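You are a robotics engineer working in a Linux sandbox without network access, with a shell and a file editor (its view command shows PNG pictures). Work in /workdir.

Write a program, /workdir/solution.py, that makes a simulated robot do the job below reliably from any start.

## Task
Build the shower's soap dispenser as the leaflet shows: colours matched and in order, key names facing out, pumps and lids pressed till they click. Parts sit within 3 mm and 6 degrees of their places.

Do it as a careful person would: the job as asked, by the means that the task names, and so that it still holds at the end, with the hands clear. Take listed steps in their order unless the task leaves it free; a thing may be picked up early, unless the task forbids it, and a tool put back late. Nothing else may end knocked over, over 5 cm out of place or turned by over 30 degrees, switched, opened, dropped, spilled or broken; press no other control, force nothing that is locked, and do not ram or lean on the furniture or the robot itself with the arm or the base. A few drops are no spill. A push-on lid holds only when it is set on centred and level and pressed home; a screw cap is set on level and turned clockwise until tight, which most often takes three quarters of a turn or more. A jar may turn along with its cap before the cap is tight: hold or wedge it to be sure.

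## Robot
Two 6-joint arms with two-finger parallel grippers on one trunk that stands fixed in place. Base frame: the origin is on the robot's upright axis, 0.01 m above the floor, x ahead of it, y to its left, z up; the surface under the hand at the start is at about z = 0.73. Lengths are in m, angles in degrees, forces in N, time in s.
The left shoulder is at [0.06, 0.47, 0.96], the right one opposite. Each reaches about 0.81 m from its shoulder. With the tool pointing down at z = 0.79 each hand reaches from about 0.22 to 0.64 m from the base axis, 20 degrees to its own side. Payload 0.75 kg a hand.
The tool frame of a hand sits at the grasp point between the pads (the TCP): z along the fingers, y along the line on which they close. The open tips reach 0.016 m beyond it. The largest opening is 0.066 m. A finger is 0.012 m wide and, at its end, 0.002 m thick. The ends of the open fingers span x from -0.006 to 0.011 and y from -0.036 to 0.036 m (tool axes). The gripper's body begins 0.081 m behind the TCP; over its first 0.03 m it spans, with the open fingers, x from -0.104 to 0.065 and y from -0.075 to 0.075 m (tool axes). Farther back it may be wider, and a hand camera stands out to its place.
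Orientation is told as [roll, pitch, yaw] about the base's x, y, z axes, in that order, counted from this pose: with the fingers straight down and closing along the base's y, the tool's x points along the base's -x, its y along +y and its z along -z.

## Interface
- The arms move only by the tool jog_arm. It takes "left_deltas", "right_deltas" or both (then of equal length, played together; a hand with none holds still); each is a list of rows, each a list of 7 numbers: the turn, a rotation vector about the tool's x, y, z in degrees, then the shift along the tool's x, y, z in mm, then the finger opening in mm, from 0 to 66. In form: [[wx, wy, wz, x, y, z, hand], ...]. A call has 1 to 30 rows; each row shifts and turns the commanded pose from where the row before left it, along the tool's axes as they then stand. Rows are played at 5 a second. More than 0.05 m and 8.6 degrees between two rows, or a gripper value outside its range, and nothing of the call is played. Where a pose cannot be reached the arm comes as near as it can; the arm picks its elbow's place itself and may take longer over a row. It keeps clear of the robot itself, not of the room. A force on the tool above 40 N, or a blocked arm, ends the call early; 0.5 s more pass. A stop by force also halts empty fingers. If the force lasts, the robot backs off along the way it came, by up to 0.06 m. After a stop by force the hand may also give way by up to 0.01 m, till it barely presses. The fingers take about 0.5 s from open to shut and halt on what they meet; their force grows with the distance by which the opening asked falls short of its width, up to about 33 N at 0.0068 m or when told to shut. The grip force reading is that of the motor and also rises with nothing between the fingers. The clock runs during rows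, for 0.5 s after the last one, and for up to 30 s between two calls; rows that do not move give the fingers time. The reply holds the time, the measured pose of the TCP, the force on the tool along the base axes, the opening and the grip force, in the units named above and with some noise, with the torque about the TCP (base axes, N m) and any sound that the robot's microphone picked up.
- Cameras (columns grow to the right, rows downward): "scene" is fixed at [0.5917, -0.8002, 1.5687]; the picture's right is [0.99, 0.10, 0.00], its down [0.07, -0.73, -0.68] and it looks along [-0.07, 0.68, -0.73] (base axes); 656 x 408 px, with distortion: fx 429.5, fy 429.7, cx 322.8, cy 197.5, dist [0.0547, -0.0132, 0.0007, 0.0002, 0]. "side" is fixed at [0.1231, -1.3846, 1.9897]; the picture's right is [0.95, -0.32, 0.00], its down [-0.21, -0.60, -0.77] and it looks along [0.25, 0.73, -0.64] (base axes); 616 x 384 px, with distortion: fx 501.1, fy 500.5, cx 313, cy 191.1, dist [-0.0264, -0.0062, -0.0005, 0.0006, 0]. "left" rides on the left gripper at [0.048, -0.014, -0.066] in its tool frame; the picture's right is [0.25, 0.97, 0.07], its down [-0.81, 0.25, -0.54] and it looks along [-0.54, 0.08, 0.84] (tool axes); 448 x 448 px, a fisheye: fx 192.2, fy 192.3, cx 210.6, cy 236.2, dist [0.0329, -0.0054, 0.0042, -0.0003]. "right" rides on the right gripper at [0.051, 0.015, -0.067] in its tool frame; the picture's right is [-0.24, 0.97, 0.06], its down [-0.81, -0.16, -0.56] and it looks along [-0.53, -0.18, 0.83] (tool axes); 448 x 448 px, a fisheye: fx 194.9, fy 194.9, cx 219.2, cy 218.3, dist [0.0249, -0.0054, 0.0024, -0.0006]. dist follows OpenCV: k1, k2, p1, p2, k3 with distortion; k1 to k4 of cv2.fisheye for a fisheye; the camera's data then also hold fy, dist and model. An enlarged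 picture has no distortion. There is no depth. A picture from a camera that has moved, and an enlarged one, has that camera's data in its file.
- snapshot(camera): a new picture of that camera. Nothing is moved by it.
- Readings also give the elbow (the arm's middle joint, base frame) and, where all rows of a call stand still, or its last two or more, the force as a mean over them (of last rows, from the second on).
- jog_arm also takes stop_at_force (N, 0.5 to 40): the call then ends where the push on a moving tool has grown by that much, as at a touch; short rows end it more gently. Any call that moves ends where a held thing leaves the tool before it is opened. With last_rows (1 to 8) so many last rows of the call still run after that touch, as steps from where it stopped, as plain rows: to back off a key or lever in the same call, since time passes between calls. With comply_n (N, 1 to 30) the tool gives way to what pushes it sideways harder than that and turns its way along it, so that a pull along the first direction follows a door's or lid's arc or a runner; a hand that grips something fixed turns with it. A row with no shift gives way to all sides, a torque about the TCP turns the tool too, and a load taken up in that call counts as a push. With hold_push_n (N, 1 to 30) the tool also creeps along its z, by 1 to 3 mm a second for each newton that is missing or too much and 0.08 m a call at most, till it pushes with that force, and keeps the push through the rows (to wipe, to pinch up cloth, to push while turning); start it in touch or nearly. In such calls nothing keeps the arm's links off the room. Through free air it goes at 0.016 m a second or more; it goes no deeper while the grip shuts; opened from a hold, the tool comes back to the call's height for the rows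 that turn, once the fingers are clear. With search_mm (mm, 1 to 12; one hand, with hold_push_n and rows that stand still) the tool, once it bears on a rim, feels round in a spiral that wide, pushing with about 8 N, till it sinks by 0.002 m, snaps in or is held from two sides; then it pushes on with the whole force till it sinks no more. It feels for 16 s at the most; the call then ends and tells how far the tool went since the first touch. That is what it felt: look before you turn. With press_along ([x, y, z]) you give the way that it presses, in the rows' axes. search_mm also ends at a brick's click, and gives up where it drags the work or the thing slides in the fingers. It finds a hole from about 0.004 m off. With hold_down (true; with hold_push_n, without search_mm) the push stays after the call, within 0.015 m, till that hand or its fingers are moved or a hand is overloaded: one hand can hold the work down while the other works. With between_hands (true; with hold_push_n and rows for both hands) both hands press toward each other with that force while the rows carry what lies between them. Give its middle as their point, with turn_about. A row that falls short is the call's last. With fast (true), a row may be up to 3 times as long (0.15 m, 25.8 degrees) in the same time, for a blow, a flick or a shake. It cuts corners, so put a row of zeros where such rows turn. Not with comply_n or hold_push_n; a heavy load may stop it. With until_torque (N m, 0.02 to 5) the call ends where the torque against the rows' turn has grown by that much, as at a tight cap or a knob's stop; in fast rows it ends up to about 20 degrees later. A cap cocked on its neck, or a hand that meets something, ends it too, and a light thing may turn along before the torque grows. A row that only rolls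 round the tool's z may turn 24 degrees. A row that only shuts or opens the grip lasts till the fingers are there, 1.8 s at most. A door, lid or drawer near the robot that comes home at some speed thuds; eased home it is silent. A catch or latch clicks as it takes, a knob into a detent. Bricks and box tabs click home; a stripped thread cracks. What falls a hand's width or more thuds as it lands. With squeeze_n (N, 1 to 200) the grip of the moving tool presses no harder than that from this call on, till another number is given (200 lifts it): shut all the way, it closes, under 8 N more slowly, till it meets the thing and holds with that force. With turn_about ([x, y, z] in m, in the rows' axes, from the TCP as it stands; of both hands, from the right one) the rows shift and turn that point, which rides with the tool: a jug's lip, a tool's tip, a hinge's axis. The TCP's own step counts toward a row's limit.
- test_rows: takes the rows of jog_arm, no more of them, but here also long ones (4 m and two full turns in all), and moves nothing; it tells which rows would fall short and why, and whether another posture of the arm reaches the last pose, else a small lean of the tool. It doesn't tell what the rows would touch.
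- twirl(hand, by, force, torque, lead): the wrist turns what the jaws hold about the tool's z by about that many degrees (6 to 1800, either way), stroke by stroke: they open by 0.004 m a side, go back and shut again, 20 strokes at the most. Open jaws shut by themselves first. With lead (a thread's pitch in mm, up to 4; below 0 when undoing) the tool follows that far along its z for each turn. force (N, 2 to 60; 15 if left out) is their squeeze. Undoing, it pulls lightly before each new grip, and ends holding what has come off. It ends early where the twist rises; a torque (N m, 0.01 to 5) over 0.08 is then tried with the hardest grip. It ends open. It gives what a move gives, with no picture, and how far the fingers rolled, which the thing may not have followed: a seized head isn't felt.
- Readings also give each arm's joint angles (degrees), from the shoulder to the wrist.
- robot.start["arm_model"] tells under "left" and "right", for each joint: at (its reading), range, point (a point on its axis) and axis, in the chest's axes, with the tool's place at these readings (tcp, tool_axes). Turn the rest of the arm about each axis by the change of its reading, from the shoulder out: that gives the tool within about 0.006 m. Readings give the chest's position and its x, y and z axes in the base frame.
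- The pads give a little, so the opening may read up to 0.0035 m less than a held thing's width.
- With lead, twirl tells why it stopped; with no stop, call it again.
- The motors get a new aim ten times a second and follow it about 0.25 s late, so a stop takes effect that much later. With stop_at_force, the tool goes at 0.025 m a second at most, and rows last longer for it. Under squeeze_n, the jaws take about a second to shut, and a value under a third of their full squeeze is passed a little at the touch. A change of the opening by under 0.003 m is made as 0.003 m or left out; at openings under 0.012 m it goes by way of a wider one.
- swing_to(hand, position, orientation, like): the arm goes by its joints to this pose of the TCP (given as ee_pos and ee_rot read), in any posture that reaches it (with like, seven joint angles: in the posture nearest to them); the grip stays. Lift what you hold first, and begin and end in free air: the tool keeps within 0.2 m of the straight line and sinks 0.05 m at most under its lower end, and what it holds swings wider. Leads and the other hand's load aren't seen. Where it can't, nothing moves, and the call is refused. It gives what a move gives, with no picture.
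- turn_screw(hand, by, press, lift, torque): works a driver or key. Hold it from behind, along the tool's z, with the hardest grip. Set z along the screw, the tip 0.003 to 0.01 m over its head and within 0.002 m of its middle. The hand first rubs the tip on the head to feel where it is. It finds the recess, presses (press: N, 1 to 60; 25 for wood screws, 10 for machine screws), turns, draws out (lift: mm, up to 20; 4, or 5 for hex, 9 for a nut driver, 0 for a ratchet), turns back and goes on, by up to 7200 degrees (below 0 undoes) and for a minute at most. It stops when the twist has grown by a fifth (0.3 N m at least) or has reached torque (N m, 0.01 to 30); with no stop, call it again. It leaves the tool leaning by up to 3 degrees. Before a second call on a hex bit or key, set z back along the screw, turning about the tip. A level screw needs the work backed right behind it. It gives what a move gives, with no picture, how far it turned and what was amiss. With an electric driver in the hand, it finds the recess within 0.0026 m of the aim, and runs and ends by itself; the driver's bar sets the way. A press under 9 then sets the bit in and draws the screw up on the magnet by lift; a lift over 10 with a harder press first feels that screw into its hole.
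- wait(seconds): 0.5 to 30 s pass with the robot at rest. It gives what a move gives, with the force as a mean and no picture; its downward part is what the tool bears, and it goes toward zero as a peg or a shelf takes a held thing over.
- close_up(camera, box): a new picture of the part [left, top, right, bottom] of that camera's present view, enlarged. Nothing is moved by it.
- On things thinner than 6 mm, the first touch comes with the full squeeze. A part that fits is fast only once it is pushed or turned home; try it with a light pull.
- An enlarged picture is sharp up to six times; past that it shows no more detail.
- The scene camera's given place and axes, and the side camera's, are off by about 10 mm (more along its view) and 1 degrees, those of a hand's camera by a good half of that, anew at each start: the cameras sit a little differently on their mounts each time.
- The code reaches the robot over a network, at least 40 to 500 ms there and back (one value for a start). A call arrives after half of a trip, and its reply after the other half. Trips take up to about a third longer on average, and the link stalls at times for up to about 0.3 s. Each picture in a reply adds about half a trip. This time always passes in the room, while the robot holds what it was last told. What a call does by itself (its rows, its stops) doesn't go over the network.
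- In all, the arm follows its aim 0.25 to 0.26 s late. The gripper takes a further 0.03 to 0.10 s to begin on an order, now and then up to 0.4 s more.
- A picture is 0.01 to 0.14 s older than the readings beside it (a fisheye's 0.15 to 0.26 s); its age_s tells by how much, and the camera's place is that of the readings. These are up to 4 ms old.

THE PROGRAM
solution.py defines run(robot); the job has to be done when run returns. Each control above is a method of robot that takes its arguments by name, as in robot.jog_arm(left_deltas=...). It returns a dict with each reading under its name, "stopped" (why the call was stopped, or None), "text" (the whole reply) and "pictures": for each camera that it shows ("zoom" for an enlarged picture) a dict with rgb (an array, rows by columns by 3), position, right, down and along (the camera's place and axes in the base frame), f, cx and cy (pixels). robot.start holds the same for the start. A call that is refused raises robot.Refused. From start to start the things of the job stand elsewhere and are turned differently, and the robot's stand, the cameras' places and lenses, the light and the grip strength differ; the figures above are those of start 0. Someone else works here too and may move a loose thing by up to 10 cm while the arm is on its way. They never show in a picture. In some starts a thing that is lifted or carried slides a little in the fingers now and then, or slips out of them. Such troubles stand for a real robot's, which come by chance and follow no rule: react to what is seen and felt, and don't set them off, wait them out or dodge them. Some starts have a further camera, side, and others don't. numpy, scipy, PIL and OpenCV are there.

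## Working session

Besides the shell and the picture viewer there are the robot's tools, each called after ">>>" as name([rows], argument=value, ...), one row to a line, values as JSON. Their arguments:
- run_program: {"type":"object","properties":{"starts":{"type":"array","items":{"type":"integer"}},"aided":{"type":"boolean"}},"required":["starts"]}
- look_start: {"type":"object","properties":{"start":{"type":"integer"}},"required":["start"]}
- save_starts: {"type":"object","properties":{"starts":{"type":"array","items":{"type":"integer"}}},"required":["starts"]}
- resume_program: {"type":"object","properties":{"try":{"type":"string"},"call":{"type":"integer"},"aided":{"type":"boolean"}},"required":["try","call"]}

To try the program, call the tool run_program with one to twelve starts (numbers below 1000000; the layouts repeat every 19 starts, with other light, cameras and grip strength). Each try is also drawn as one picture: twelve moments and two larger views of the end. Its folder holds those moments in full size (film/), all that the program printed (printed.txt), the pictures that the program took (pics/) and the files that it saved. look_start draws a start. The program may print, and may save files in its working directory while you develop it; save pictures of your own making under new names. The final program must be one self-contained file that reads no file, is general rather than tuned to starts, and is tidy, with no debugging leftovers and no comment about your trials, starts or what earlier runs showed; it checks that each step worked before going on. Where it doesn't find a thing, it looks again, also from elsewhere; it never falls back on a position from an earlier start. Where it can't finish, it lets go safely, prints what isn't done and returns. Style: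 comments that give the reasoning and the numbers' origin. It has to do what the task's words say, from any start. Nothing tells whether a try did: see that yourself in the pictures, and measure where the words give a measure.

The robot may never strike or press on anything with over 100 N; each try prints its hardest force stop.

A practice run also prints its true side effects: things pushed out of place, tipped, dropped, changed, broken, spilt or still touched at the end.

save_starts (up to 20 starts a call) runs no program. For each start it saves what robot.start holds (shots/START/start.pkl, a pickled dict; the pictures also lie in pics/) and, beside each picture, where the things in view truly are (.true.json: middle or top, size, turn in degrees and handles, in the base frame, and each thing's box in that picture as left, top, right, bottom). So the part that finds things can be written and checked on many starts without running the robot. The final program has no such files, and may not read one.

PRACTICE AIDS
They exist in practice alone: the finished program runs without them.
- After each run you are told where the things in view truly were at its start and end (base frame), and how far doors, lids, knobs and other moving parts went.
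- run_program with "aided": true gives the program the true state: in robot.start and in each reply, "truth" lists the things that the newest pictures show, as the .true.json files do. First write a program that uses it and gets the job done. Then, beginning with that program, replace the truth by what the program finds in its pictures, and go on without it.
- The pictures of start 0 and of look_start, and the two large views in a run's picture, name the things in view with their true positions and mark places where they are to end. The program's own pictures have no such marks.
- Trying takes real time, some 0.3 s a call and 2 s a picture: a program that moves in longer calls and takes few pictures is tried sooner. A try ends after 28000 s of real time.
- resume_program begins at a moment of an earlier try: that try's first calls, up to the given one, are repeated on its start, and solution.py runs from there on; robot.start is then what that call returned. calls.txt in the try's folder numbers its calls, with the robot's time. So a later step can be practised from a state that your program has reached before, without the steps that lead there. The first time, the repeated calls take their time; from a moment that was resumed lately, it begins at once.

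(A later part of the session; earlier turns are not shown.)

```bash
cd /workdir && cat src/k_hand.py
```

```text
# ---------------------------------------------------------------- picking up and setting down

def relocate(room, part, views):
    """Fit a loose part anew near where it was; returns how well it fits."""
    turns = spin(EZ, np.arange(-2 * part.turnable, 2 * part.turnable + 1) * 6 * DEG)
    poses = shift(part.middle) @ turns @ shift(-part.middle) @ part.pose
    part.believe(sweep(views, part.shape, poses, lattice(12 * MM, MM), MM, room.but(part))[0][1],
                 (0.5, 0.5, 5 * part.turnable), (4, 4, 1.2))
    sightings = room.sightings(views, [part])
    fit(sightings, [part.place], (12, 6, 3, 0))
    show("loose", views, sightings)  #DEV
    return quality(sightings)


def lose(room, part, words):
    """Give up the belief about a part, so that it is searched for."""
    if part.holder:
        release(part.holder)
    room.parts.remove(part)
    room.lost.append(part)
    raise Trouble(f"the {part} {words}")


def check_neighbours(room, arm, place):
    """See that the loose parts round a place have not been moved, since the hand has to pass between them."""
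    near = [part for part in room.loose if not part.holder and norm(part.middle - place) < 0.2]
    view = near and room.take(arm.side)
    for part in near:
        if Sighting(view, part, room.things).detail.sum() > 20 and agreement(room, part, [view]) < 0.35:
            views = close_ups(room, part, 0.015)
            if views and relocate(room, part, views) < 0.45:
                lose(room, part, "is not where it was")


def come_down(room, arm, tool):
    """Bring the hand to hover over a pose, with a look at the table before it comes down among the parts."""
    hover = arm.solve(lifted(tool, [HOVER])[0])
    room.park(room.other(arm))
    room.travel(arm, room.raised(arm, hover))
    if arm.tool[2, 3] > tool[2, 3] + HOVER + 8 * MM:
        check_neighbours(room, arm, tool[:3, 3])
        room.travel(arm, hover)


def close_in(arm, tool):
    """Lower the hand from hovering to a pose, in steps that grow more exact."""
    for pose, within in zip(lifted(tool, [HOVER, 15 * MM, 0]), (2 * MM, 1.5 * MM, MM)):
        arm.reach(pose, within, TIP)


def pick(room, part, move):
    arm = move.arm
    arm.opening = min(move.width + SPARE, WIDEST)
    come_down(room, arm, part.pose @ move.grasp)
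    before = part.pose  #DEV
    match = relocate(room, part, [room.take(arm.side, part.hull(0.012))])
    print(part, "found", fmt(difference(before, part.pose)), round(match, 2))  #DEV
    if match < 0.55:
        lose(room, part, "is not where it was")
    tool = part.pose @ move.grasp
    close_in(arm, tool)
    miss = difference(arm.tool, tool)[3:]
    arm.grip(0)
    print("grip", (miss / MM).round(1), fmt(difference(arm.tool, tool)), round((arm.width - move.width) / MM, 1))  #DEV
    if abs(arm.width + PADS - move.width) > (0.6 * move.width if move.flaw else 3 * MM):
        let_go(arm, move.width)
        raise Trouble(f"the fingers shut to {arm.width / MM:.0f} mm, which does not fit the {part}")
    # Shutting, the fingers centre the part between them.
    arm.held, part.holder, part.flaw, part.seated = part, arm, move.flaw, False
    part.believe(shift(miss * [1, 0, 1]) @ inverse(move.grasp), *IN_HAND, about=shift(TIP))
    arm.lift()
    if move.flaw:
        find_in_hand(room, part, [room.take(arm.side, part.hull(0.015))] + close_ups(room, part, 0.02, 1, arm.side))


IN_HAND = (2.5, 5, 2.5), 2      # degrees and mm by which a part may sit otherwise between the fingers than planned


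def best_fit(room, part, views, poses, offsets, step):
    """Try a part where it is thought to be and in these poses, shifted; returns the best match and its pose."""
    found, fitted = sweep(views, part.shape, poses, offsets, step, room.but(part)), []
    for pose in [part.pose] + [pose for _, pose in found[:6]]:
        copy = Thing(part.shape, pose, 6, 3)
        sightings = [Sighting(view, copy, room.but(part)) for view in views]
        fit(sightings, [copy.place], (12, 6, 3, 0))
        fitted.append((quality(sightings), copy.pose))
    print("best fit", part, np.round([entry[0] for entry in fitted], 2), fmt(difference(part.pose, max(fitted, key=lambda entry: entry[0])[1])))  #DEV
    show("best", views, [Sighting(view, Thing(part.shape, max(fitted, key=lambda entry: entry[0])[1]), room.but(part)) for view in views])  #DEV
    return max(fitted, key=lambda entry: entry[0])


def find_in_hand(room, part, views):
    """Search for how a part sits between the fingers, where it may have slid, swung or been twisted straight."""
    tool = part.holder.tool
    turns = [turn(vector * DEG) for vector in room.random.normal(0, 12 if part.flaw else (4, 12, 4), (100, 3))]
    poses = tool @ np.array([frame(matrix, TIP / 2) for matrix in turns]) @ shift(-TIP / 2) @ inverse(tool) @ part.pose
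    match, pose = best_fit(room, part, views, poses, lattice(0.012, 1.5 * MM, tool[:3, 0], tool[:3, 2]), 1.5 * MM)
    part.believe(inverse(tool) @ pose, *IN_HAND, about=shift(TIP))
    return match


def release(arm):
    """Think of the held part as standing where it is now."""
    part, pose = arm.held, arm.held.pose
    part.holder = arm.held = None
    part.believe(pose)


def let_go(arm, width):
    """Open the fingers from round a width and lift the hand clear."""
    arm.grip(arm.opening)       # a tense arm would flick the part as the fingers part
    if arm.held:
        release(arm)
    arm.grip(width + SPARE)
    arm.lift()


def carry_over(room, part, goal):
    """Bring the held part to above a pose; returns that pose, turned as the part will be set down."""
    arm = part.holder
    tool = Planner(room, part).stances(arm, goal)[1][-1]
    come_down(room, arm, tool)
    return tool @ arm.load[1]


def lower(arm, tool, end, newtons):
    """Lower the hand to a height over a pose, in steps so short that it pushes with about that force at most.

    Returns the height at which it came to rest.
    """
    give = (jacobian(arm.joints)[5] ** 2 / STIFFNESS).sum()     # m per N
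    step = max(newtons * give, 2.5 * MM)                        # shorter steps get lost in the joints' friction
    while True:
        before = (arm.tool - tool)[2, 3]
        arm.line(rise(max(before - step, end)) @ tool, 2 * MM, free=False)
        now = (arm.tool - tool)[2, 3]
        print("  lower", fmt(difference(tool @ (arm.load or [0, np.eye(4)])[1], arm.tool @ (arm.load or [0, np.eye(4)])[1])), arm.force)  #DEV
        if now < end + MM or before - now < 0.3 * step:
            return now


def set_down(room, part, goal):
    arm, goal = part.holder, carry_over(room, part, goal)
    find_in_hand(room, part, [room.take(arm.side, part.hull(0.012))])
    tool = goal @ inverse(arm.load[1])
    arm.reach(rise(5 * MM) @ tool, 2 * MM)
    lower(arm, tool, -6 * MM, 4)
    let_go(arm, arm.width + PADS)
    if relocate(room, part, [room.take(arm.side, part.hull(0.012))]) < 0.55:
        lose(room, part, "did not stay where it was set down")


# ---------------------------------------------------------------- seating a part

def watch(room, part, seat):
    """Bring the free hand's camera to where it sees the part enter its seat, from another side than the other's."""
    arm = part.holder
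    with supposing(part, rise(part.kind.entry * MM) @ seat):
        points = part.hull(0.0)[::30]
    joints = arm.solve(rise(part.kind.entry * MM) @ seat @ inverse(arm.load[1]))
    own = unit((arm.tool_at(joints) @ arm.mount.pose)[:3, 3] - seat[:3, 3])

    def merit(rays):
        """Low views show heights best; a key shows its name, and the bar its length, to the front."""
        return norm(np.cross(rays, own)) * (norm(rays[:, :2]) if part.kind.round else 0.3 - rays @ room.base.pose[:3, 1])

    room.look_from_best(room.other(arm), points, (0.2, 0.38), merit, arm.balls(joints, arm.width))


def catch_drift(room, arm, view, things):
    """At full stretch an arm may be farther off than a fit catches; search across its view for where things show."""
    offsets = lattice(0.02, MM, *view.pose[:3, :2].T)
    scores = sum((sighting.sweep(offsets, MM) for sighting in room.sightings([view], things)), np.zeros(len(offsets)))
    if scores.max() > 1.2 * scores[norm(offsets) < 2.5 * MM].max() + 5:
        print("caught drift", arm.side, (offsets[scores.argmax()] / MM).round(1), scores.max(), scores[norm(offsets) < 2.5 * MM].max())  #DEV
        arm.drift.prior = arm.drift.pose = arm.drift.pose @ shift(-offsets[scores.argmax()] @ arm.tool[:3, :3])


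def look(room, arms, part, seat):
    """Fit a part near its seat, and the arms' drift, to new pictures that show it with the dispenser."""
    points = np.vstack([part.hull(0.012), Thing(part.shape, seat).hull(0.025)])
    built, views = [room.base] + [other for other in room.parts if other.seated and other is not part], []
    for arm in arms:
        arm.forget_drift(arm.drift.pose)
        views.append(room.take(arm.side, points))
        catch_drift(room, arm, views[-1], built)
    sightings, around = room.sightings(views, [part]), room.sightings(views, built)
    fit(sightings + around, unknowns(sightings + around), (10, 5, 2.5, 0))
    print("look", fmt(difference(aligned(part, seat), part.pose)), "moved", fmt(part.place.offset), [round(float(quality([s])), 2) for s in sightings], round(quality(around), 2))  #DEV
    show("look", views, sightings + around)  #DEV
    return views, quality(sightings)


def aligned(part, seat):
    """The seat, turned about its upright to the nearest pose that is as good for this part."""
    now, step = inverse(seat) @ part.pose, part.kind.repeats * DEG
    yaw = np.arctan2(now[1, 0] - now[0, 1], now[0, 0] + now[1, 1])
    return seat @ spin(EZ, yaw if part.kind.round else round(yaw / step) * step)


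def mouth(room, part, seat):
    """The seat, shifted to the mouth of the tank that takes the part, since a tank has some play."""
    for tank in room.parts:
        if tank.seated and tank.kind.name == part.kind.on == "tank" and norm((tank.pose - seat)[:2, 3]) < 0.01:
            top = carry(tank.pose, tank.shape.bounds[1] * EZ)
            seat = shift((top - seat[:3, 3]) * [1, 1, 0]) @ seat
    return aligned(part, seat)


def insert(room, part, seat):
    """Steer the held part into its seat by sight; where it lands on the rim, lift it and try again."""
    arm, kind = part.holder, part.kind

    def steer(over, within):
        views, match = look(room, room.arms.values(), part, seat)
        if match < 0.7 and find_in_hand(room, part, views) < 0.5:
            raise Trouble(f"the {part} does not show clearly between the fingers")
        arm.reach(rise(over * MM) @ mouth(room, part, seat) @ inverse(arm.load[1]), within * MM, arm.load[1][:3, 3])

    steer(kind.clear + 4, 1.5)
    for attempt in range(15):
        if attempt % 3 == 0:
            steer(kind.clear + 4 if attempt == 0 else kind.entry + 3, 1.5)
        tool = mouth(room, part, seat) @ inverse(arm.load[1])
        # Sight is true to about a millimetre, so later attempts scatter by that much.
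        aimed = shift(room.random.normal(0, min(attempt / 6, 1) * MM, 3) * [1, 1, 0]) @ tool
        arm.reach(rise((kind.entry + 1.5) * MM) @ aimed, 0.5 * MM, arm.load[1][:3, 3])
        print("  over", fmt(difference(tool @ arm.load[1], part.pose)))  #DEV
        if lower(arm, aimed, (kind.entry - 6) * MM, 4 + attempt / 3) < (kind.entry - 4) * MM:
            if lower(arm, tool, -2 * MM, 9) < 3.5 * MM:
                return
        arm.line(rise((kind.entry + 3) * MM) @ tool, 3 * MM, free=False)
    raise Trouble(f"the {part} does not go into its seat")


def press(arm, tool, point):
    """From a pose, push a point of the tool straight down, ever harder; returns whether something clicked."""
    with contextlib.suppress(Trouble):      # a stop by force ends the push, too
        touch = lower(arm, tool, -0.01, 4)
        # Push fits take up to about 25 N. The joints are springs, so an aim beyond the touch sets the force.
        for newtons in range(10, 36, 3):
            moved = carry(arm.tool, point) - carry(tool, point)
            if "snap" in arm.heard or arm.force[2] > 32 or moved[2] < touch - 5 * MM:
                break
            # Where the point creeps to one side, the aim goes to the other.
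            aim = arm.aim_for(arm.solve(shift(moved * [-1, -1, 1]) @ tool))
            aim -= newtons * jacobian(arm.joints, point)[5] / STIFFNESS
            arm.command([(arm.aim + aim) / 2, aim, aim, aim])
            print("  press", newtons, arm.force, ((carry(arm.tool, point) - carry(tool, point)) / MM).round(1), arm.heard, "held" if arm.held else "tips")  #DEV
        arm.command(np.linspace(arm.aim, arm.aim_for(arm.joints), 5)[1:])
    return "snap" in arm.heard


def press_with_tips(room, part):
    """Press a part that stands in its seat with the fingertips; returns whether it clicked."""
    planner, choices = Planner(room, part, holds=[part.kind.press]), []
    for arm in room.arms.values():
        costs, tools = planner.stances(arm, part.pose)
        # Upright fingers push straightest; chance gives a second go another posture.
        costs += 10 * (1 + tools[:, 2, 2]) + room.random.uniform(0, 1, len(costs))
        choices.append((costs.min(), arm, tools[costs.argmin()]))
    cost, arm, tool = min(choices, key=lambda choice: choice[0])
    if cost > HOPELESS:
        raise Trouble(f"no hand can reach the {part} to press it")
    # Leaning fingertips touch with their lower corners, which belong over the part's middle or it tips.
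    corner = TIP - np.clip(10 * tool[2, 0], -1, 1) * 4 * MM * EX
    tool = tool @ shift(TIP - corner)
    arm.opening, arm.heard = planner.widths[0] + SPARE, ""
    come_down(room, arm, tool)
    look(room, [arm], part, part.pose)
    close_in(arm, tool)
    arm.grip(planner.widths[0] - 4 * MM)
    clicked = press(arm, tool, corner)
    let_go(arm, planner.widths[0])
    return clicked


def search_seat(room, part, views):
    """Search for a part round the seat that it is thought to be in; returns how well it fits where it is found."""
    turns = [frame(turn(vector * DEG), part.middle) for vector in room.random.normal(0, 12, (150, 3))]
    poses = rise(room.random.uniform(0, part.kind.clear + 8, 150) * MM) @ turns @ shift(-part.middle) @ part.pose
    match, pose = best_fit(room, part, views, poses, lattice(0.015, 2.5 * MM), 2.5 * MM)
    part.believe(pose)
    return match


def check_seat(room, part, seat, highest):
    """See that a part sits in its seat, at most so high above it, and a key with its name to the front."""
    part.believe(mouth(room, part, seat), (1.5, 1.5, 1.5 * part.turnable), 1.5)
    views, match = look(room, room.arms.values(), part, seat)
    part.believe(part.pose)
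    if match < 0.7 and search_seat(room, part, views) < 0.55:
        lose(room, part, "does not show in its seat")
    if part.kind.name == "key" and name_side(room, part, views) < -0.25:
        part.believe(part.pose @ spin(EZ, np.pi))
    error = difference(aligned(part, seat), part.pose)
    print("sits", part, fmt(error))  #DEV
    if norm(error[:3]) > 5 * DEG or norm(error[3:5]) > 2.7 * MM or error[5] > highest:
        raise Trouble(f"the {part} sits {norm(error[3:]) / MM:.1f} mm and {norm(error[:3]) / DEG:.0f} degrees off")


def seat_part(room, part, seat):
    """Put the held part into its seat, press it home if it has to click, and check it."""
    arm = part.holder
    watch(room, part, carry_over(room, part, seat))
    arm.heard = ""
    insert(room, part, seat)
    home = not part.kind.press or press(arm, mouth(room, part, seat) @ inverse(arm.load[1]), arm.load[1][:3, 3])
    let_go(arm, arm.width + PADS)
    # Before its click a part stands over a millimetre higher.
    check_seat(room, part, seat, (2 if home else 3.5) * MM)
    # The grip slides at about 20 N, which a tight fit outlasts.
    if not (home or press_with_tips(room, part)):
        check_seat(room, part, seat, 0.4 * MM)
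    if part.kind.press:
        part.believe(mouth(room, part, seat))
    if part.kind.name == "tank":    # it may yet lean within its play
        part.believe(part.pose, (0.5, 0.5, 0), (0.5, 0.5, 0))
    part.seated = True
```

```bash
cd /workdir && cat src/l_job.py
```

```text
# ---------------------------------------------------------------- the job

def survey(room):
    """Find the base, calibrate on it, read the leaflet and find all parts."""
    room.park_both()
    room.base = find_base(room)
    sightings, views = calibrate(room)
    views += tour(room) + room.take_all()
    learn_casts(room, views)
    read_leaflet(room, views)
    TableMap(room, views).find_parts(thorough=False)
    search(room, views)
    adjust(room, sightings)
    # What is left to keep clear of: the walls that the table's left end and back stand against.
    room.fence = Thing(Shape().box((-800, -900, 0), (-680, 600, 900)).box((-900, 480, 0), (900, 600, 900)), room.base.pose)


def bring(room, part, seat, aside=False):
    """Move a part to its seat, or one move nearer; aside, to a free spot from which it is easily fetched.

    Returns whether there was a way to do so.
    """
    move = Planner(room, part).plan(seat, aside)
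    if move and not part.holder:
        pick(room, part, move)
        if move.flaw:
            move = Planner(room, part).plan(seat, aside)
    if move:
        (seat_part if move.goal is seat else set_down)(room, part, move.goal)
    elif part.holder:
        put_back(part.holder)
        lose(room, part, "could not be carried anywhere in that grip")
    return bool(move)


def put_aside(room, part):
    station = room.order.index(part.colour) - 1 if part.colour in SOAPS else 0
    bring(room, part, seat_of(room, part.kind, station), aside=True)


def put_back(arm):
    """Set the held part down on whatever is under it."""
    with contextlib.suppress(Trouble):
        lower(arm, arm.tool, -0.3, 4)
    let_go(arm, arm.width + PADS)


def free_hands(room):
    """After a setback: open the fingers, lift them clear and put down what they still hold."""
    for arm in room.arms.values():
        if arm.opening == 0:
            arm.read(room.robot.wait(seconds=1))
            if arm.held and arm.width < 4 * MM:
                lose(room, arm.held, "has slipped out of the fingers")
            if arm.held:
                arm.lift()
                put_aside(room, arm.held)
            else:
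                let_go(arm, arm.width + PADS)


def search_deck(room, part, x):
    """Search the deck for a part, round that distance from its middle; returns how well it fits where it is found."""
    spots = lattice(0.08, 0.025) + [x, -0.012, DECK * room.scale * MM]
    spots = shift(spots[(abs(spots[:, 0]) < 0.13) & (abs(spots[:, 1] + 0.012) < 0.04)])
    poses = room.base.pose @ spots[:, None] @ resting_poses(part.kind, part.shape, part.kind.tumbles, 15)
    poses = poses.reshape(-1, 4, 4)
    views = [room.take(side, carry(poses, 1.5 * part.shape.bounds).reshape(-1, 3)) for side in room.arms]
    match, pose = best_fit(room, part, views, poses, lattice(0.018, 2 * MM), 2 * MM)
    part.believe(pose)
    return match


def find_on_dispenser(room, lost):
    """Look for a part that was lost over the dispenser: in and on the nearest seat, and on the deck."""
    x, y, _ = carry(inverse(room.base.pose), lost.middle)
    if abs(x) < 0.14 and abs(y) < 0.06 and lost.kind in room.lacking(lost.colour):
        seats = [seat_of(room, lost.kind, station) for station in open_stations(room, lost.kind)]
        seat = aligned(lost, min(seats, key=lambda seat: norm((lost.pose - seat)[:2, 3])))
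        part = Part(lost.kind, lost.colour, lost.shape, seat)
        room.park_both()
        for arm in room.arms.values():
            own_side = unit(arm.shoulder[:3, 3] - part.middle + 0.2 * EZ)
            room.look_from_best(arm, part.hull(0.01)[::30], (0.2, 0.38), lambda rays: rays @ own_side)
        views, _ = look(room, room.arms.values(), part, rise(part.kind.clear * MM) @ seat)
        if search_seat(room, part, views) > 0.6 or search_deck(room, part, x) > 0.6:
            room.parts.append(part)


def recover(room, kind):
    """Free the hands, and find again what has been lost or is needed now."""
    free_hands(room)
    room.lost = [part for part in room.lost if part.kind in room.lacking(part.colour)]
    if room.lost or not any(part.kind is kind for part in room.loose):
        views = []
        for part in room.lost:
            views.append(overlook(room, np.r_[part.middle[:2], room.table + 0.05]))
            find_on_dispenser(room, part)
        room.park_both()
        search(room, views)
    if not any(part.kind is kind for part in room.loose):
        raise Trouble(f"no further {kind.name} is to be seen")


def fit_next(room, kind):
    """Bring one more part of this kind into its seat."""
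    part, station = next_pair(room, kind, open_stations(room, kind))
    seat = seat_of(room, kind, station)
    for other in in_the_way(room, part, seat):
        put_aside(room, other)
    for _ in range(6):
        if not bring(room, part, seat) or part.seated:
            break
    if not part.seated:
        raise Trouble(f"no way was found to bring the {part} to its seat")


def build(room):
    """Do the leaflet's steps in their order; give up after eight setbacks in a row."""
    for kind in KINDS:
        setbacks = 0
        while open_stations(room, kind):
            keep(room, room.robot)  #DEV
            try:
                recover(room, kind)
                fit_next(room, kind)
                setbacks = 0
            except Trouble as trouble:
                print("! Setback:", trouble, room.robot.n)  #DEV
                setbacks += 1
                if setbacks == 8:
                    raise


def run(robot):
    room = Room(robot)
    try:
        survey(room)
        build(room)
        print("Done: the dispenser is built.")
    except (Trouble, robot.Refused) as trouble:
        left = [kind.name for kind in KINDS if not room.order or open_stations(room, kind)]
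        print(f"Not done, since {trouble}. Steps left: {', '.join(left)}.")
    for step in (free_hands, free_hands, Room.park_both):
        with contextlib.suppress(Trouble, robot.Refused):
            step(room)
    keep(room, room.robot)  #DEV
```

```bash
cd /workdir && cat src/a_geom.py src/b_shape.py src/c_view.py
```

```text
import contextlib
import dataclasses
import functools
import itertools

import cv2
import numpy as np
from scipy.sparse.csgraph import dijkstra
from scipy.spatial import KDTree
from scipy.spatial.distance import cdist
from scipy.spatial.transform import Rotation

MM = 0.001
DEG = np.pi / 180
EX, EY, EZ = np.eye(3)


class Trouble(Exception):
    """A step did not work; the text tells what was seen or felt."""


# ---------------------------------------------------------------- geometry
# A pose is a 4 x 4 matrix. Most of these functions also take stacks of poses.

def turn(vector):
    """Rotation matrix of a rotation vector (radians)."""
    return cv2.Rodrigues(np.array(vector, float))[0]


def turn_vector(matrix):
    return Rotation.from_matrix(matrix[..., :3, :3]).as_rotvec()


def frame(rotation=np.eye(3), place=(0, 0, 0)):
    pose = np.eye(4)
    pose[:3, :3], pose[:3, 3] = rotation, place
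    return pose


def shift(places):
    poses = np.tile(np.eye(4), np.shape(places)[:-1] + (1, 1))
    poses[..., :3, 3] = places
    return poses


def rise(heights):
    return shift(np.multiply.outer(heights, EZ))


def spin(axis, angles):
    x, y, z = axis
    cross = np.array([[0, -z, y, 0], [z, 0, -x, 0], [-y, x, 0, 0], [0, 0, 0, 0]])
    angles = np.asarray(angles)[..., None, None]
    return np.eye(4) + np.sin(angles) * cross + (1 - np.cos(angles)) * (cross @ cross)


def inverse(poses):
    return np.linalg.inv(poses)


def carry(poses, points):
    """Points of a pose's own frame, in the frame that the pose is given in."""
    if np.ndim(points) == 1:
        return poses[..., :3, :3] @ points + poses[..., :3, 3]
    return points @ np.swapaxes(poses[..., :3, :3], -1, -2) + poses[..., None, :3, 3]


def norm(vectors):
    return np.sqrt(np.einsum("...i,...i", vectors, vectors))


def unit(vectors):
    return vectors / (norm(vectors)[..., None] + 1e-12)


def difference(start, end):
    """Turn and shift that lead from one pose to another, in the axes of the first."""
    step = inverse(start) @ end
    return np.concatenate([turn_vector(step), step[..., :3, 3]], axis=-1)


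def lattice(reach, step, first=EX, second=EY):
    """Offsets on a square grid in a plane, up to reach from its middle."""
    steps = np.arange(-int(reach / step), int(reach / step) + 1) * step
    offsets = (steps[:, None, None] * first + steps[:, None] * second).reshape(-1, 3)
    return offsets[norm(offsets) <= reach]


class Shape:
    """A rigid thing as edges (to find it in pictures) and solids (to hide and to hit); built in mm."""

    def __init__(self, spacing=3):
        self.spacing = spacing
        self.points, self.tangents = np.zeros((0, 3)), np.zeros((0, 3))
        self.flanks = np.zeros((0, 5))      # x, y, z, radius, slope: outline points of turned parts
        self.fillets = np.zeros((0, 10))    # point, two face normals, radius: rounded box edges
        self.cones = np.zeros((0, 6))       # x, y, lower radius and z, upper radius and z
        self.boxes = np.zeros((0, 2, 3))    # lower and upper corner

    def steps(self, length):
        count = max(1, int(round(length / self.spacing)))
        return ((np.arange(count) + 0.5) / count)[:, None]

    def add_edge(self, points, tangents):
        self.points = np.vstack([self.points, points * MM])
        self.tangents = np.vstack([self.tangents, np.broadcast_to(tangents, points.shape)])

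    def line(self, *corners):
        corners = np.array(corners, float)
        for a, b in zip(corners, corners[1:]):
            self.add_edge(a + self.steps(norm(b - a)) * (b - a), unit(b - a))
        return self

    def rings(self, *rings, x=0, y=0):
        for radius, z in rings:
            angle = 2 * np.pi * self.steps(max(2 * np.pi * radius, 16 * self.spacing))
            outward = np.cos(angle) * EX + np.sin(angle) * EY
            self.add_edge(radius * outward + (x, y, z), np.cross(EZ, outward))
        return self

    def cone(self, low, high, x=0, y=0, outline=True):
        (r0, z0), (r1, z1) = low, high
        self.cones = np.vstack([self.cones, np.array([x, y, r0, z0, r1, z1]) * MM])
        if outline:
            flank = np.array([x, y, z0, r0, 0]) + self.steps(1.5 * (z1 - z0)) * [0, 0, z1 - z0, r1 - r0, 0]
            self.flanks = np.vstack([self.flanks, flank * MM + [0, 0, 0, 0, (r1 - r0) / (z1 - z0)]])
        return self

    def box(self, low, high, fillet=None):
        corners = np.array([low, high], float)
        inset = 0.3 * (fillet or 0) * np.array([[1], [-1]])     # keeps the solid inside its rounded edges
        self.boxes = np.vstack([self.boxes, (corners + inset)[None] * MM])
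        if fillet is not None:
            middle, half = corners.mean(0), (corners[1] - corners[0]) / 2 - fillet
            for axis, p, q in itertools.product(range(3), (-1, 1), (-1, 1)):
                along, a, b = np.roll(np.eye(3), -axis, 0) * [[1], [p], [q]]
                points = middle + half * (a + b + (2 * self.steps(2 * half[axis]) - 1) * along)
                rest = np.tile(np.r_[a, b, fillet * MM], (len(points), 1))
                self.fillets = np.vstack([self.fillets, np.hstack([points * MM, rest])])
        return self

    def scaled(self, factor):
        shape = Shape()
        shape.points, shape.cones, shape.boxes = self.points * factor, self.cones * factor, self.boxes * factor
        shape.tangents, shape.flanks = self.tangents, self.flanks * ([factor] * 4 + [1])
        shape.fillets = self.fillets * ([factor] * 3 + [1] * 6 + [factor])
        return shape

    def bounds(self):
        """Lower and upper corner of the box round all solids."""
        x, y, r0, z0, r1, z1 = self.cones.T
        r = np.maximum(r0, r1)
        corners = np.vstack([self.boxes.reshape(-1, 3), np.c_[x - r, y - r, z0], np.c_[x + r, y + r, z1]])
        return np.array([corners.min(0), corners.max(0)])

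    def rim(self):
        """Points on all its edges."""
        centre, a, b, radius = np.split(self.fillets, [3, 6, 9], axis=1)
        return np.vstack([self.points, centre + radius * a, centre + radius * b])

    def edges(self, eye):
        """Points on the edges and outlines, their directions, and which of them show from eye."""
        centre, radius, slope = self.flanks[:, :3], self.flanks[:, 3:4], self.flanks[:, 4:]
        to_eye = eye - centre
        cosine = (radius + slope * to_eye[:, 2:]) / (norm(to_eye[:, :2])[:, None] + 1e-9)
        points, tangents, shown = [self.points], [self.tangents], [np.ones(len(self.points), bool)]
        for side in (-1, 1):
            angle = np.arctan2(to_eye[:, 1:2], to_eye[:, :1]) + side * np.arccos(np.clip(cosine, -1, 1))
            outward = np.cos(angle) * EX + np.sin(angle) * EY
            points.append(centre + radius * outward)
            tangents.append(unit(EZ + slope * outward))
            shown.append(abs(cosine[:, 0]) < 0.95)
        centre, a, b, radius = np.split(self.fillets, [3, 6, 9], axis=1)
        facing_a, facing_b = (((eye - centre) * n).sum(1, keepdims=True) for n in (a, b))
        points.append(centre + radius * unit(a * abs(facing_b) + b * abs(facing_a)))
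        tangents.append(np.cross(a, b))
        shown.append((facing_a * facing_b)[:, 0] < 0)
        points = np.vstack(points)
        return points, np.vstack(tangents), np.concatenate(shown) & ~self.hides(eye, points, -0.3 * MM)

    def hides(self, eye, points, grow):
        """Whether a solid, grown on all sides, lies between eye and each point."""
        ray = (points - eye)[:, None] + 1e-12
        hidden = np.zeros(len(points), bool)
        if len(self.boxes):
            a, b = (self.boxes[:, 0] - grow - eye) / ray, (self.boxes[:, 1] + grow - eye) / ray
            hidden |= (np.minimum(a, b).max(2).clip(0) < np.maximum(a, b).min(2).clip(None, 1)).any(1)
        if len(self.cones):
            x, y, r0, z0, r1, z1 = self.cones.T
            dx, dy, dz = np.moveaxis(ray, 2, 0)
            a, b = (z0 - grow - eye[2]) / dz, (z1 + grow - eye[2]) / dz
            near, far = np.minimum(a, b).clip(0), np.maximum(a, b).clip(None, 1)
            slope = (r1 - r0) / (z1 - z0)
            x, y, r, dr = eye[0] - x, eye[1] - y, r0 + grow + slope * (eye[2] - z0), slope * dz
            deepest = (-(x * dx + y * dy - r * dr) / (dx * dx + dy * dy - dr * dr + 1e-15)).clip(near, far)
            for t in (near, far, deepest):
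                hidden |= ((near < far) & (np.hypot(x + t * dx, y + t * dy) < r + t * dr)).any(1)
        return hidden

    def distance(self, points):
        """Distance of points from the solids; below zero inside."""
        points = points[..., None, :]
        nearest = np.full(points.shape[:-2], np.inf)
        if len(self.boxes):
            gap = np.maximum(self.boxes[:, 0] - points, points - self.boxes[:, 1])
            nearest = (norm(gap.clip(0)) + gap.max(-1).clip(None, 0)).min(-1)
        if len(self.cones):
            x, y, r0, z0, r1, z1 = self.cones.T
            out = np.hypot(points[..., 0] - x, points[..., 1] - y) - np.maximum(r0, r1)
            over = np.maximum(z0 - points[..., 2], points[..., 2] - z1)
            gap = np.hypot(out.clip(0), over.clip(0)) + np.maximum(out, over).clip(None, 0)
            nearest = np.minimum(nearest, gap.min(-1))
        return nearest


def fill(low, high, radius=np.inf):
    """Balls (x, y, z, radius) that fill a box; a quarter too large, so that they reach into its corners."""
    low, high = np.array([low, high], float)
    radius = min(radius, *(high - low) / 2)
    rows = [np.linspace(a + radius, b - radius, int(np.ceil((b - a - 2.1 * radius) / (1.6 * radius))) + 1)
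            for a, b in zip(low, high)]
    return np.array(list(itertools.product(*rows, [1.25 * radius])))


def carry_balls(poses, balls):
    centres = carry(poses, balls[:, :3])
    return np.concatenate([centres, np.broadcast_to(balls[:, 3:], centres.shape[:-1] + (1,))], axis=-1)


def behind_balls(eye, points, balls):
    """For each point: whether one of the balls lies between eye and it."""
    centres, hidden = balls[:, :3] - eye, []
    least = np.sqrt((norm(centres) ** 2 - balls[:, 3] ** 2).clip(0))
    for rays in np.array_split(points - eye, len(points) // 1000 + 1):
        along = unit(rays) @ centres.T
        hidden.append(((along > least) & (along < norm(rays)[:, None])).any(1))
    return np.concatenate(hidden)


class Unknown:
    """A pose that is to be found: what was believed beforehand, how far off that may be, and its best value."""

    def __init__(self, pose, degrees, millimetres, size=0):
        self.prior, self.pose, self.offset = pose, pose, np.zeros(7)
        self.allow(degrees, millimetres, size)

    def allow(self, degrees, millimetres, size=0):
        self.spread = np.r_[np.ones(3) * degrees * DEG, np.ones(3) * millimetres * MM, size]

    def move(self, step):
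        self.offset = self.offset + step
        self.pose = self.prior @ frame(turn(self.offset[:3]) * (1 + self.offset[6]), self.offset[3:6])


def product(chain):
    """The pose at the end of a chain of poses and Unknowns."""
    return functools.reduce(np.matmul, [getattr(link, "pose", link) for link in chain], np.eye(4))


class Thing:
    """A shape at a place: in the room, or in the tool frame of the arm that holds it."""

    def __init__(self, shape, pose, degrees=0, millimetres=0):
        self.shape, self.holder = shape, None
        self.believe(pose, degrees, millimetres)

    def believe(self, pose, degrees=0, millimetres=0, size=0, about=None):
        """Take this as its pose; the spreads hold in the frame `about`, by default upright at its middle."""
        about = shift(carry(pose, self.shape.bounds.mean(0))) if about is None else about
        self.place, self.rest = Unknown(about, degrees, millimetres, size), inverse(about) @ pose

    @property
    def chain(self):
        return (self.holder.chain if self.holder else []) + [self.place, self.rest]

    @property
    def pose(self):
        return product(self.chain)

    @property
    def middle(self):
        return carry(self.pose, self.shape.bounds.mean(0))

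    @property
    def radius(self):
        return norm(np.ptp(self.shape.bounds, axis=0)) / 2

    def corners(self, margin=0.0):
        return carry(self.pose, np.array(list(itertools.product(*(self.shape.bounds + [[-margin], [margin]]).T))))

    def hull(self, margin):
        """Points that lie a margin round it."""
        return carry(self.pose, (self.shape.rim[::2, None] + margin * np.r_[np.eye(3), -np.eye(3)]).reshape(-1, 3))


# ---------------------------------------------------------------- pictures

class View:
    """One picture with its lens; chain leads from the room to the camera, and balls stand for the robot."""

    def __init__(self, picture, camera=None, chain=None, balls=np.zeros((0, 4))):
        self.rgb = np.ascontiguousarray(picture["rgb"])
        self.size = np.array(self.rgb.shape[1::-1])
        self.focal = np.array([picture["f"], picture.get("fy", picture["f"])], float)
        self.centre = np.array([picture["cx"], picture["cy"]], float)
        self.fisheye = picture.get("model") == "fisheye"
        self.dist = np.r_[picture.get("dist", []), np.zeros(5)][:5]
        axes = np.column_stack([picture[name] for name in ("right", "down", "along")])
        self.chain = chain or [frame(turn(turn_vector(axes)), picture["position"])]
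        self.camera, self.balls = camera, balls

    @property
    def pose(self):
        return product(self.chain)

    @property
    def eye(self):
        return self.pose[:3, 3]

    def project(self, points):
        """Pixels of points that are given in the camera's frame."""
        xy, z = points[..., :2], points[..., 2:]
        if self.fisheye:
            radius = norm(xy)[..., None] + 1e-12
            angle = np.arctan2(radius, z)
            xy = xy / radius * angle * np.polyval(np.r_[self.dist[3::-1], 1], angle.clip(0, 1.5) ** 2)
        else:
            k1, k2, p1, p2, k3 = self.dist
            xy = xy / z.clip(1e-6)
            r2 = (xy ** 2).sum(-1, keepdims=True).clip(0, 2)
            xy = xy * (np.polyval([k3, k2, k1, 1], r2) + 2 * xy.clip(-2, 2) @ [[p2], [p1]]) + r2 * [p2, p1]
        return xy * self.focal + self.centre

    def pixels(self, points):
        return self.project(carry(inverse(self.pose), points))

    def inside(self, pixels, border=2):
        inside = ((pixels >= border) & (pixels <= self.size - 1 - border)).all(-1)
        # A fisheye's image circle ends 1.14 focal lengths from its centre.
        return inside & (norm((pixels - self.centre) / self.focal) < 1.1) if self.fisheye else inside

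    def box_round(self, points):
        """The box whose enlargement just holds the points, at seven times at most; None if none is in view."""
        points = carry(inverse(self.pose), points[self.inside(self.pixels(points))])
        if not len(points):
            return None
        flat = points[:, :2] / points[:, 2:]
        low, high, whole = flat.min(0), flat.max(0), self.size / self.focal
        half = whole / 2 * max(*(high - low) / whole, 1 / 7)
        # The enlargement is the undistorted rectangle round the box's corners.
        corners = self.project(np.c_[(low + high) / 2 + half * [[-1, -1], [1, -1], [-1, 1], [1, 1]], np.ones(4)])
        low, high = np.sort(corners, axis=0)[1:3]
        low = low.clip(0, self.size - 24)
        return np.r_[low, high.clip(low + 24, self.size)].round().astype(int).tolist()

    def shows(self, points, things=()):
        """Which points are in the picture and hidden neither by the robot nor by one of the things."""
        eye, shown = self.eye, self.inside(self.pixels(points))
        shown[shown] = ~behind_balls(eye, points[shown], self.balls)
        for thing in things:
            near = shown & behind_balls(eye, 2 * points - eye, np.r_[thing.middle, thing.radius][None])
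            if near.any():
                local = inverse(thing.pose)
                shown[near] = ~thing.shape.hides(carry(local, eye), carry(local, points[near]), 0.7 * MM)
        return shown

    @functools.lru_cache(maxsize=30)
    def edge_maps(self, level):
        """How clearly an edge runs near each pixel of the picture halved `level` times, for eight directions."""
        image, stride = self.rgb.astype(np.float32), 2 ** min(level, 2)
        for _ in range(level - 2):
            image = cv2.pyrDown(image)
        gx, gy = (cv2.Scharr(cv2.GaussianBlur(image, (0, 0), 0.7), -1, *axis) / 32 for axis in ((1, 0), (0, 1)))
        normals = spin(EZ, np.arange(8) * np.pi / 8)[:, :2, 0].tolist()
        maps = np.dstack([edge_score(gx * nx + gy * ny, gx * ny - gy * nx) for nx, ny in normals])
        maps = cv2.GaussianBlur(cv2.dilate(maps, np.ones((stride | 1,) * 2)), (0, 0), 0.2 + 0.35 * stride)
        return np.pad(np.uint8(255 * maps[stride:-stride:stride, stride:-stride:stride]), ((1, 1), (1, 1), (0, 0)))

    @functools.lru_cache(maxsize=8)
    def smooth(self):
        return cv2.GaussianBlur(self.rgb.astype(np.float32), (0, 0), 0.7)


def edge_score(across, along):
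    """0..1 for an edge with these colour gradients; half at 4 grey levels a pixel, which is above the grain."""
    strength = np.sqrt(np.maximum((norm(across) ** 2 - 4 * norm(along) ** 2) / 3 - 1, 0))
    return strength / (strength + 4)


class Sighting:
    """A thing in a view: ties the poses in both chains to the edges that the picture shows."""

    def __init__(self, view, thing, others=()):
        self.view, self.shape, self.chain = view, thing.shape, thing.chain
        self.others = [other for other in others if other is not thing]
        self.outline()

    def in_camera(self):
        return inverse(self.view.pose) @ product(self.chain)

    def outline(self):
        """Choose the model's edge points that should show, with their pixels and normals."""
        pose = self.in_camera()
        eye = inverse(pose)[:3, 3]
        points, tangents, facing = self.shape.edges(eye)
        points, tangents = points[facing], tangents[facing]
        pixels = self.view.project(carry(pose, points))
        step = self.view.project(carry(pose, points + tangents * MM)) - pixels
        per_mm = self.view.focal[0] * MM / norm(points - eye)
        shown = (norm(step) > 0.25 * per_mm) & self.view.shows(carry(product(self.chain), points), self.others)
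        self.points, self.pixels, self.share = points[shown], pixels[shown], shown.sum() / max(len(shown), 1)
        self.normals = unit(step[shown]) @ [[0, 1], [-1, 0]]
        # An edge is found to 0.4 pixels, and the models are true to 0.2 mm.
        self.noise, self.detail = np.hypot(0.4, 0.2 * per_mm[shown]), (per_mm[shown] / 2).clip(0, 1)

    def flow(self):
        """How each point's pixel moves with the room's x, y and z."""
        points = carry(product(self.chain), self.points)[:, None] + 1e-5 * np.eye(4, 3)
        pixels = self.view.pixels(points.reshape(-1, 3)).reshape(-1, 4, 2)
        return (pixels[:, :3] - pixels[:, 3:]) / 1e-5

    def sweep(self, offsets, step):
        """How many of the points would lie on an edge, with the thing shifted by each offset (step apart)."""
        if not len(self.points):
            return np.zeros(len(offsets))
        flow = self.flow()
        level = int(np.clip(np.log2(norm(flow).max(1).mean() * step) + 0.3, 0, 4))
        maps = self.view.edge_maps(level)
        pixels = np.round((self.pixels[:, None] + offsets @ flow) / 2 ** level).astype(int)
        directions = np.round(np.arctan2(*self.normals.T[::-1]) * 8 / np.pi).astype(int) % 8
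        return maps[pixels[..., 1].clip(0, maps.shape[0] - 1), pixels[..., 0].clip(0, maps.shape[1] - 1),
                    directions[:, None]].sum(0) / 255

    def search(self, reach):
        """Collect the picture's edges along each point's normal."""
        self.outline()
        self.offsets, self.scores = np.zeros((2, len(self.points), 1))
        if len(self.points):
            steps = np.arange(-int(reach) - 2, int(reach) + 3)
            track = self.pixels[:, None] + steps[:, None] * self.normals[:, None]
            sideways = self.normals[:, None] @ [[0, 1], [-1, 0]]
            left, middle, right = (cv2.remap(self.view.smooth(), np.float32(track + side * sideways), None,
                                             cv2.INTER_CUBIC, borderMode=cv2.BORDER_REPLICATE) for side in (-1, 0, 1))
            levels = (left + middle + right) / 3
            across = (levels[:, 2:] - levels[:, :-2]) / 2
            score, height = edge_score(across, cv2.blur(right - left, (3, 1))[:, 1:-1] / 2), norm(across)
            before, peak, after = height[:, :-2], height[:, 1:-1], height[:, 2:]
            self.scores = score[:, 1:-1] * (peak > before) * (peak >= after)
            self.offsets = steps[2:-2] + ((after - before) / (2 * (2 * peak - before - after).clip(1e-6))).clip(-1, 1)

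    def misfit(self, slack):
        """Each point's distance in pixels from its likeliest edge, and that match's weight."""
        moved = self.view.project(carry(self.in_camera(), self.points)) - self.pixels
        errors = (moved * self.normals).sum(1)[:, None] - self.offsets
        weights = self.scores * np.exp(-0.5 * (errors / np.maximum(slack, 2 * self.noise)[:, None]) ** 2)
        best = np.arange(len(errors)), weights.argmax(1)
        return errors[best], weights[best]

    def slopes(self, free):
        """How each point's error changes with each free pose: with its turn, shift and size, per spread."""
        points, pull = carry(product(self.chain), self.points), (self.flow() * self.normals[:, None]).sum(2)
        slopes = {}
        for sign, chain in ((1, self.chain), (-1, self.view.chain)):
            for i, link in enumerate(chain):
                if isinstance(link, Unknown) and link in free:
                    pose = product(chain[:i]) @ link.prior @ shift(link.offset[3:6])
                    lever, local = carry(inverse(pose), points), sign * pull @ pose[:3, :3]
                    slope = np.c_[np.cross(lever, local), local, (lever * local).sum(1)] * link.spread
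                    slopes[link] = slopes.get(link, 0) + slope
        return slopes


def fit(sightings, free, slacks=(5, 2.5, 0)):
    """Move the free poses till the models' edges lie on the pictures'; slacks are the pixels of play in each round."""
    slots = {unknown: np.arange(7 * i, 7 * i + 7) for i, unknown in enumerate(dict.fromkeys(free))}
    for slack in slacks if slots else ():
        for sighting in sightings:
            sighting.search(2.5 * slack + 4)
        for _ in range(4):
            matrix = np.eye(7 * len(slots))
            vector = np.concatenate([unknown.offset / (unknown.spread + 1e-12) for unknown in slots])
            for sighting in sightings:
                slopes = len(sighting.points) and sighting.slopes(slots)
                if slopes:
                    errors, weights = sighting.misfit(slack)
                    # Neighbouring points err alike, so six of them count as one.
                    weights = weights / sighting.noise ** 2 / 6
                    slot, slope = np.concatenate([slots[u] for u in slopes]), np.hstack(list(slopes.values()))
                    matrix[np.ix_(slot, slot)] += slope.T * weights @ slope
                    vector[slot] += slope.T @ (weights * errors)
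            step = -np.linalg.solve(matrix, vector)
            for unknown, slot in slots.items():
                unknown.move(step[slot] * unknown.spread)


def quality(sightings):
    """Share of the expected edge points that lie on an edge. Coarse views count less; few points prove little."""
    return sum((s.misfit(0)[1] > 0.2) @ s.detail for s in sightings) / (sum(s.detail.sum() for s in sightings) + 10)


def sweep(views, shape, poses, offsets, step, others=()):
    """For each of the poses, its best shifted copy with a score; the best first."""
    found = []
    for pose in poses:
        sightings = [Sighting(view, Thing(shape, pose), others) for view in views]
        scores = sum(s.sweep(offsets, step) for s in sightings) / (sum(len(s.points) for s in sightings) + 20)
        found.append((scores.max(), shift(offsets[scores.argmax()]) @ pose))
    return sorted(found, key=lambda entry: -entry[0])
```

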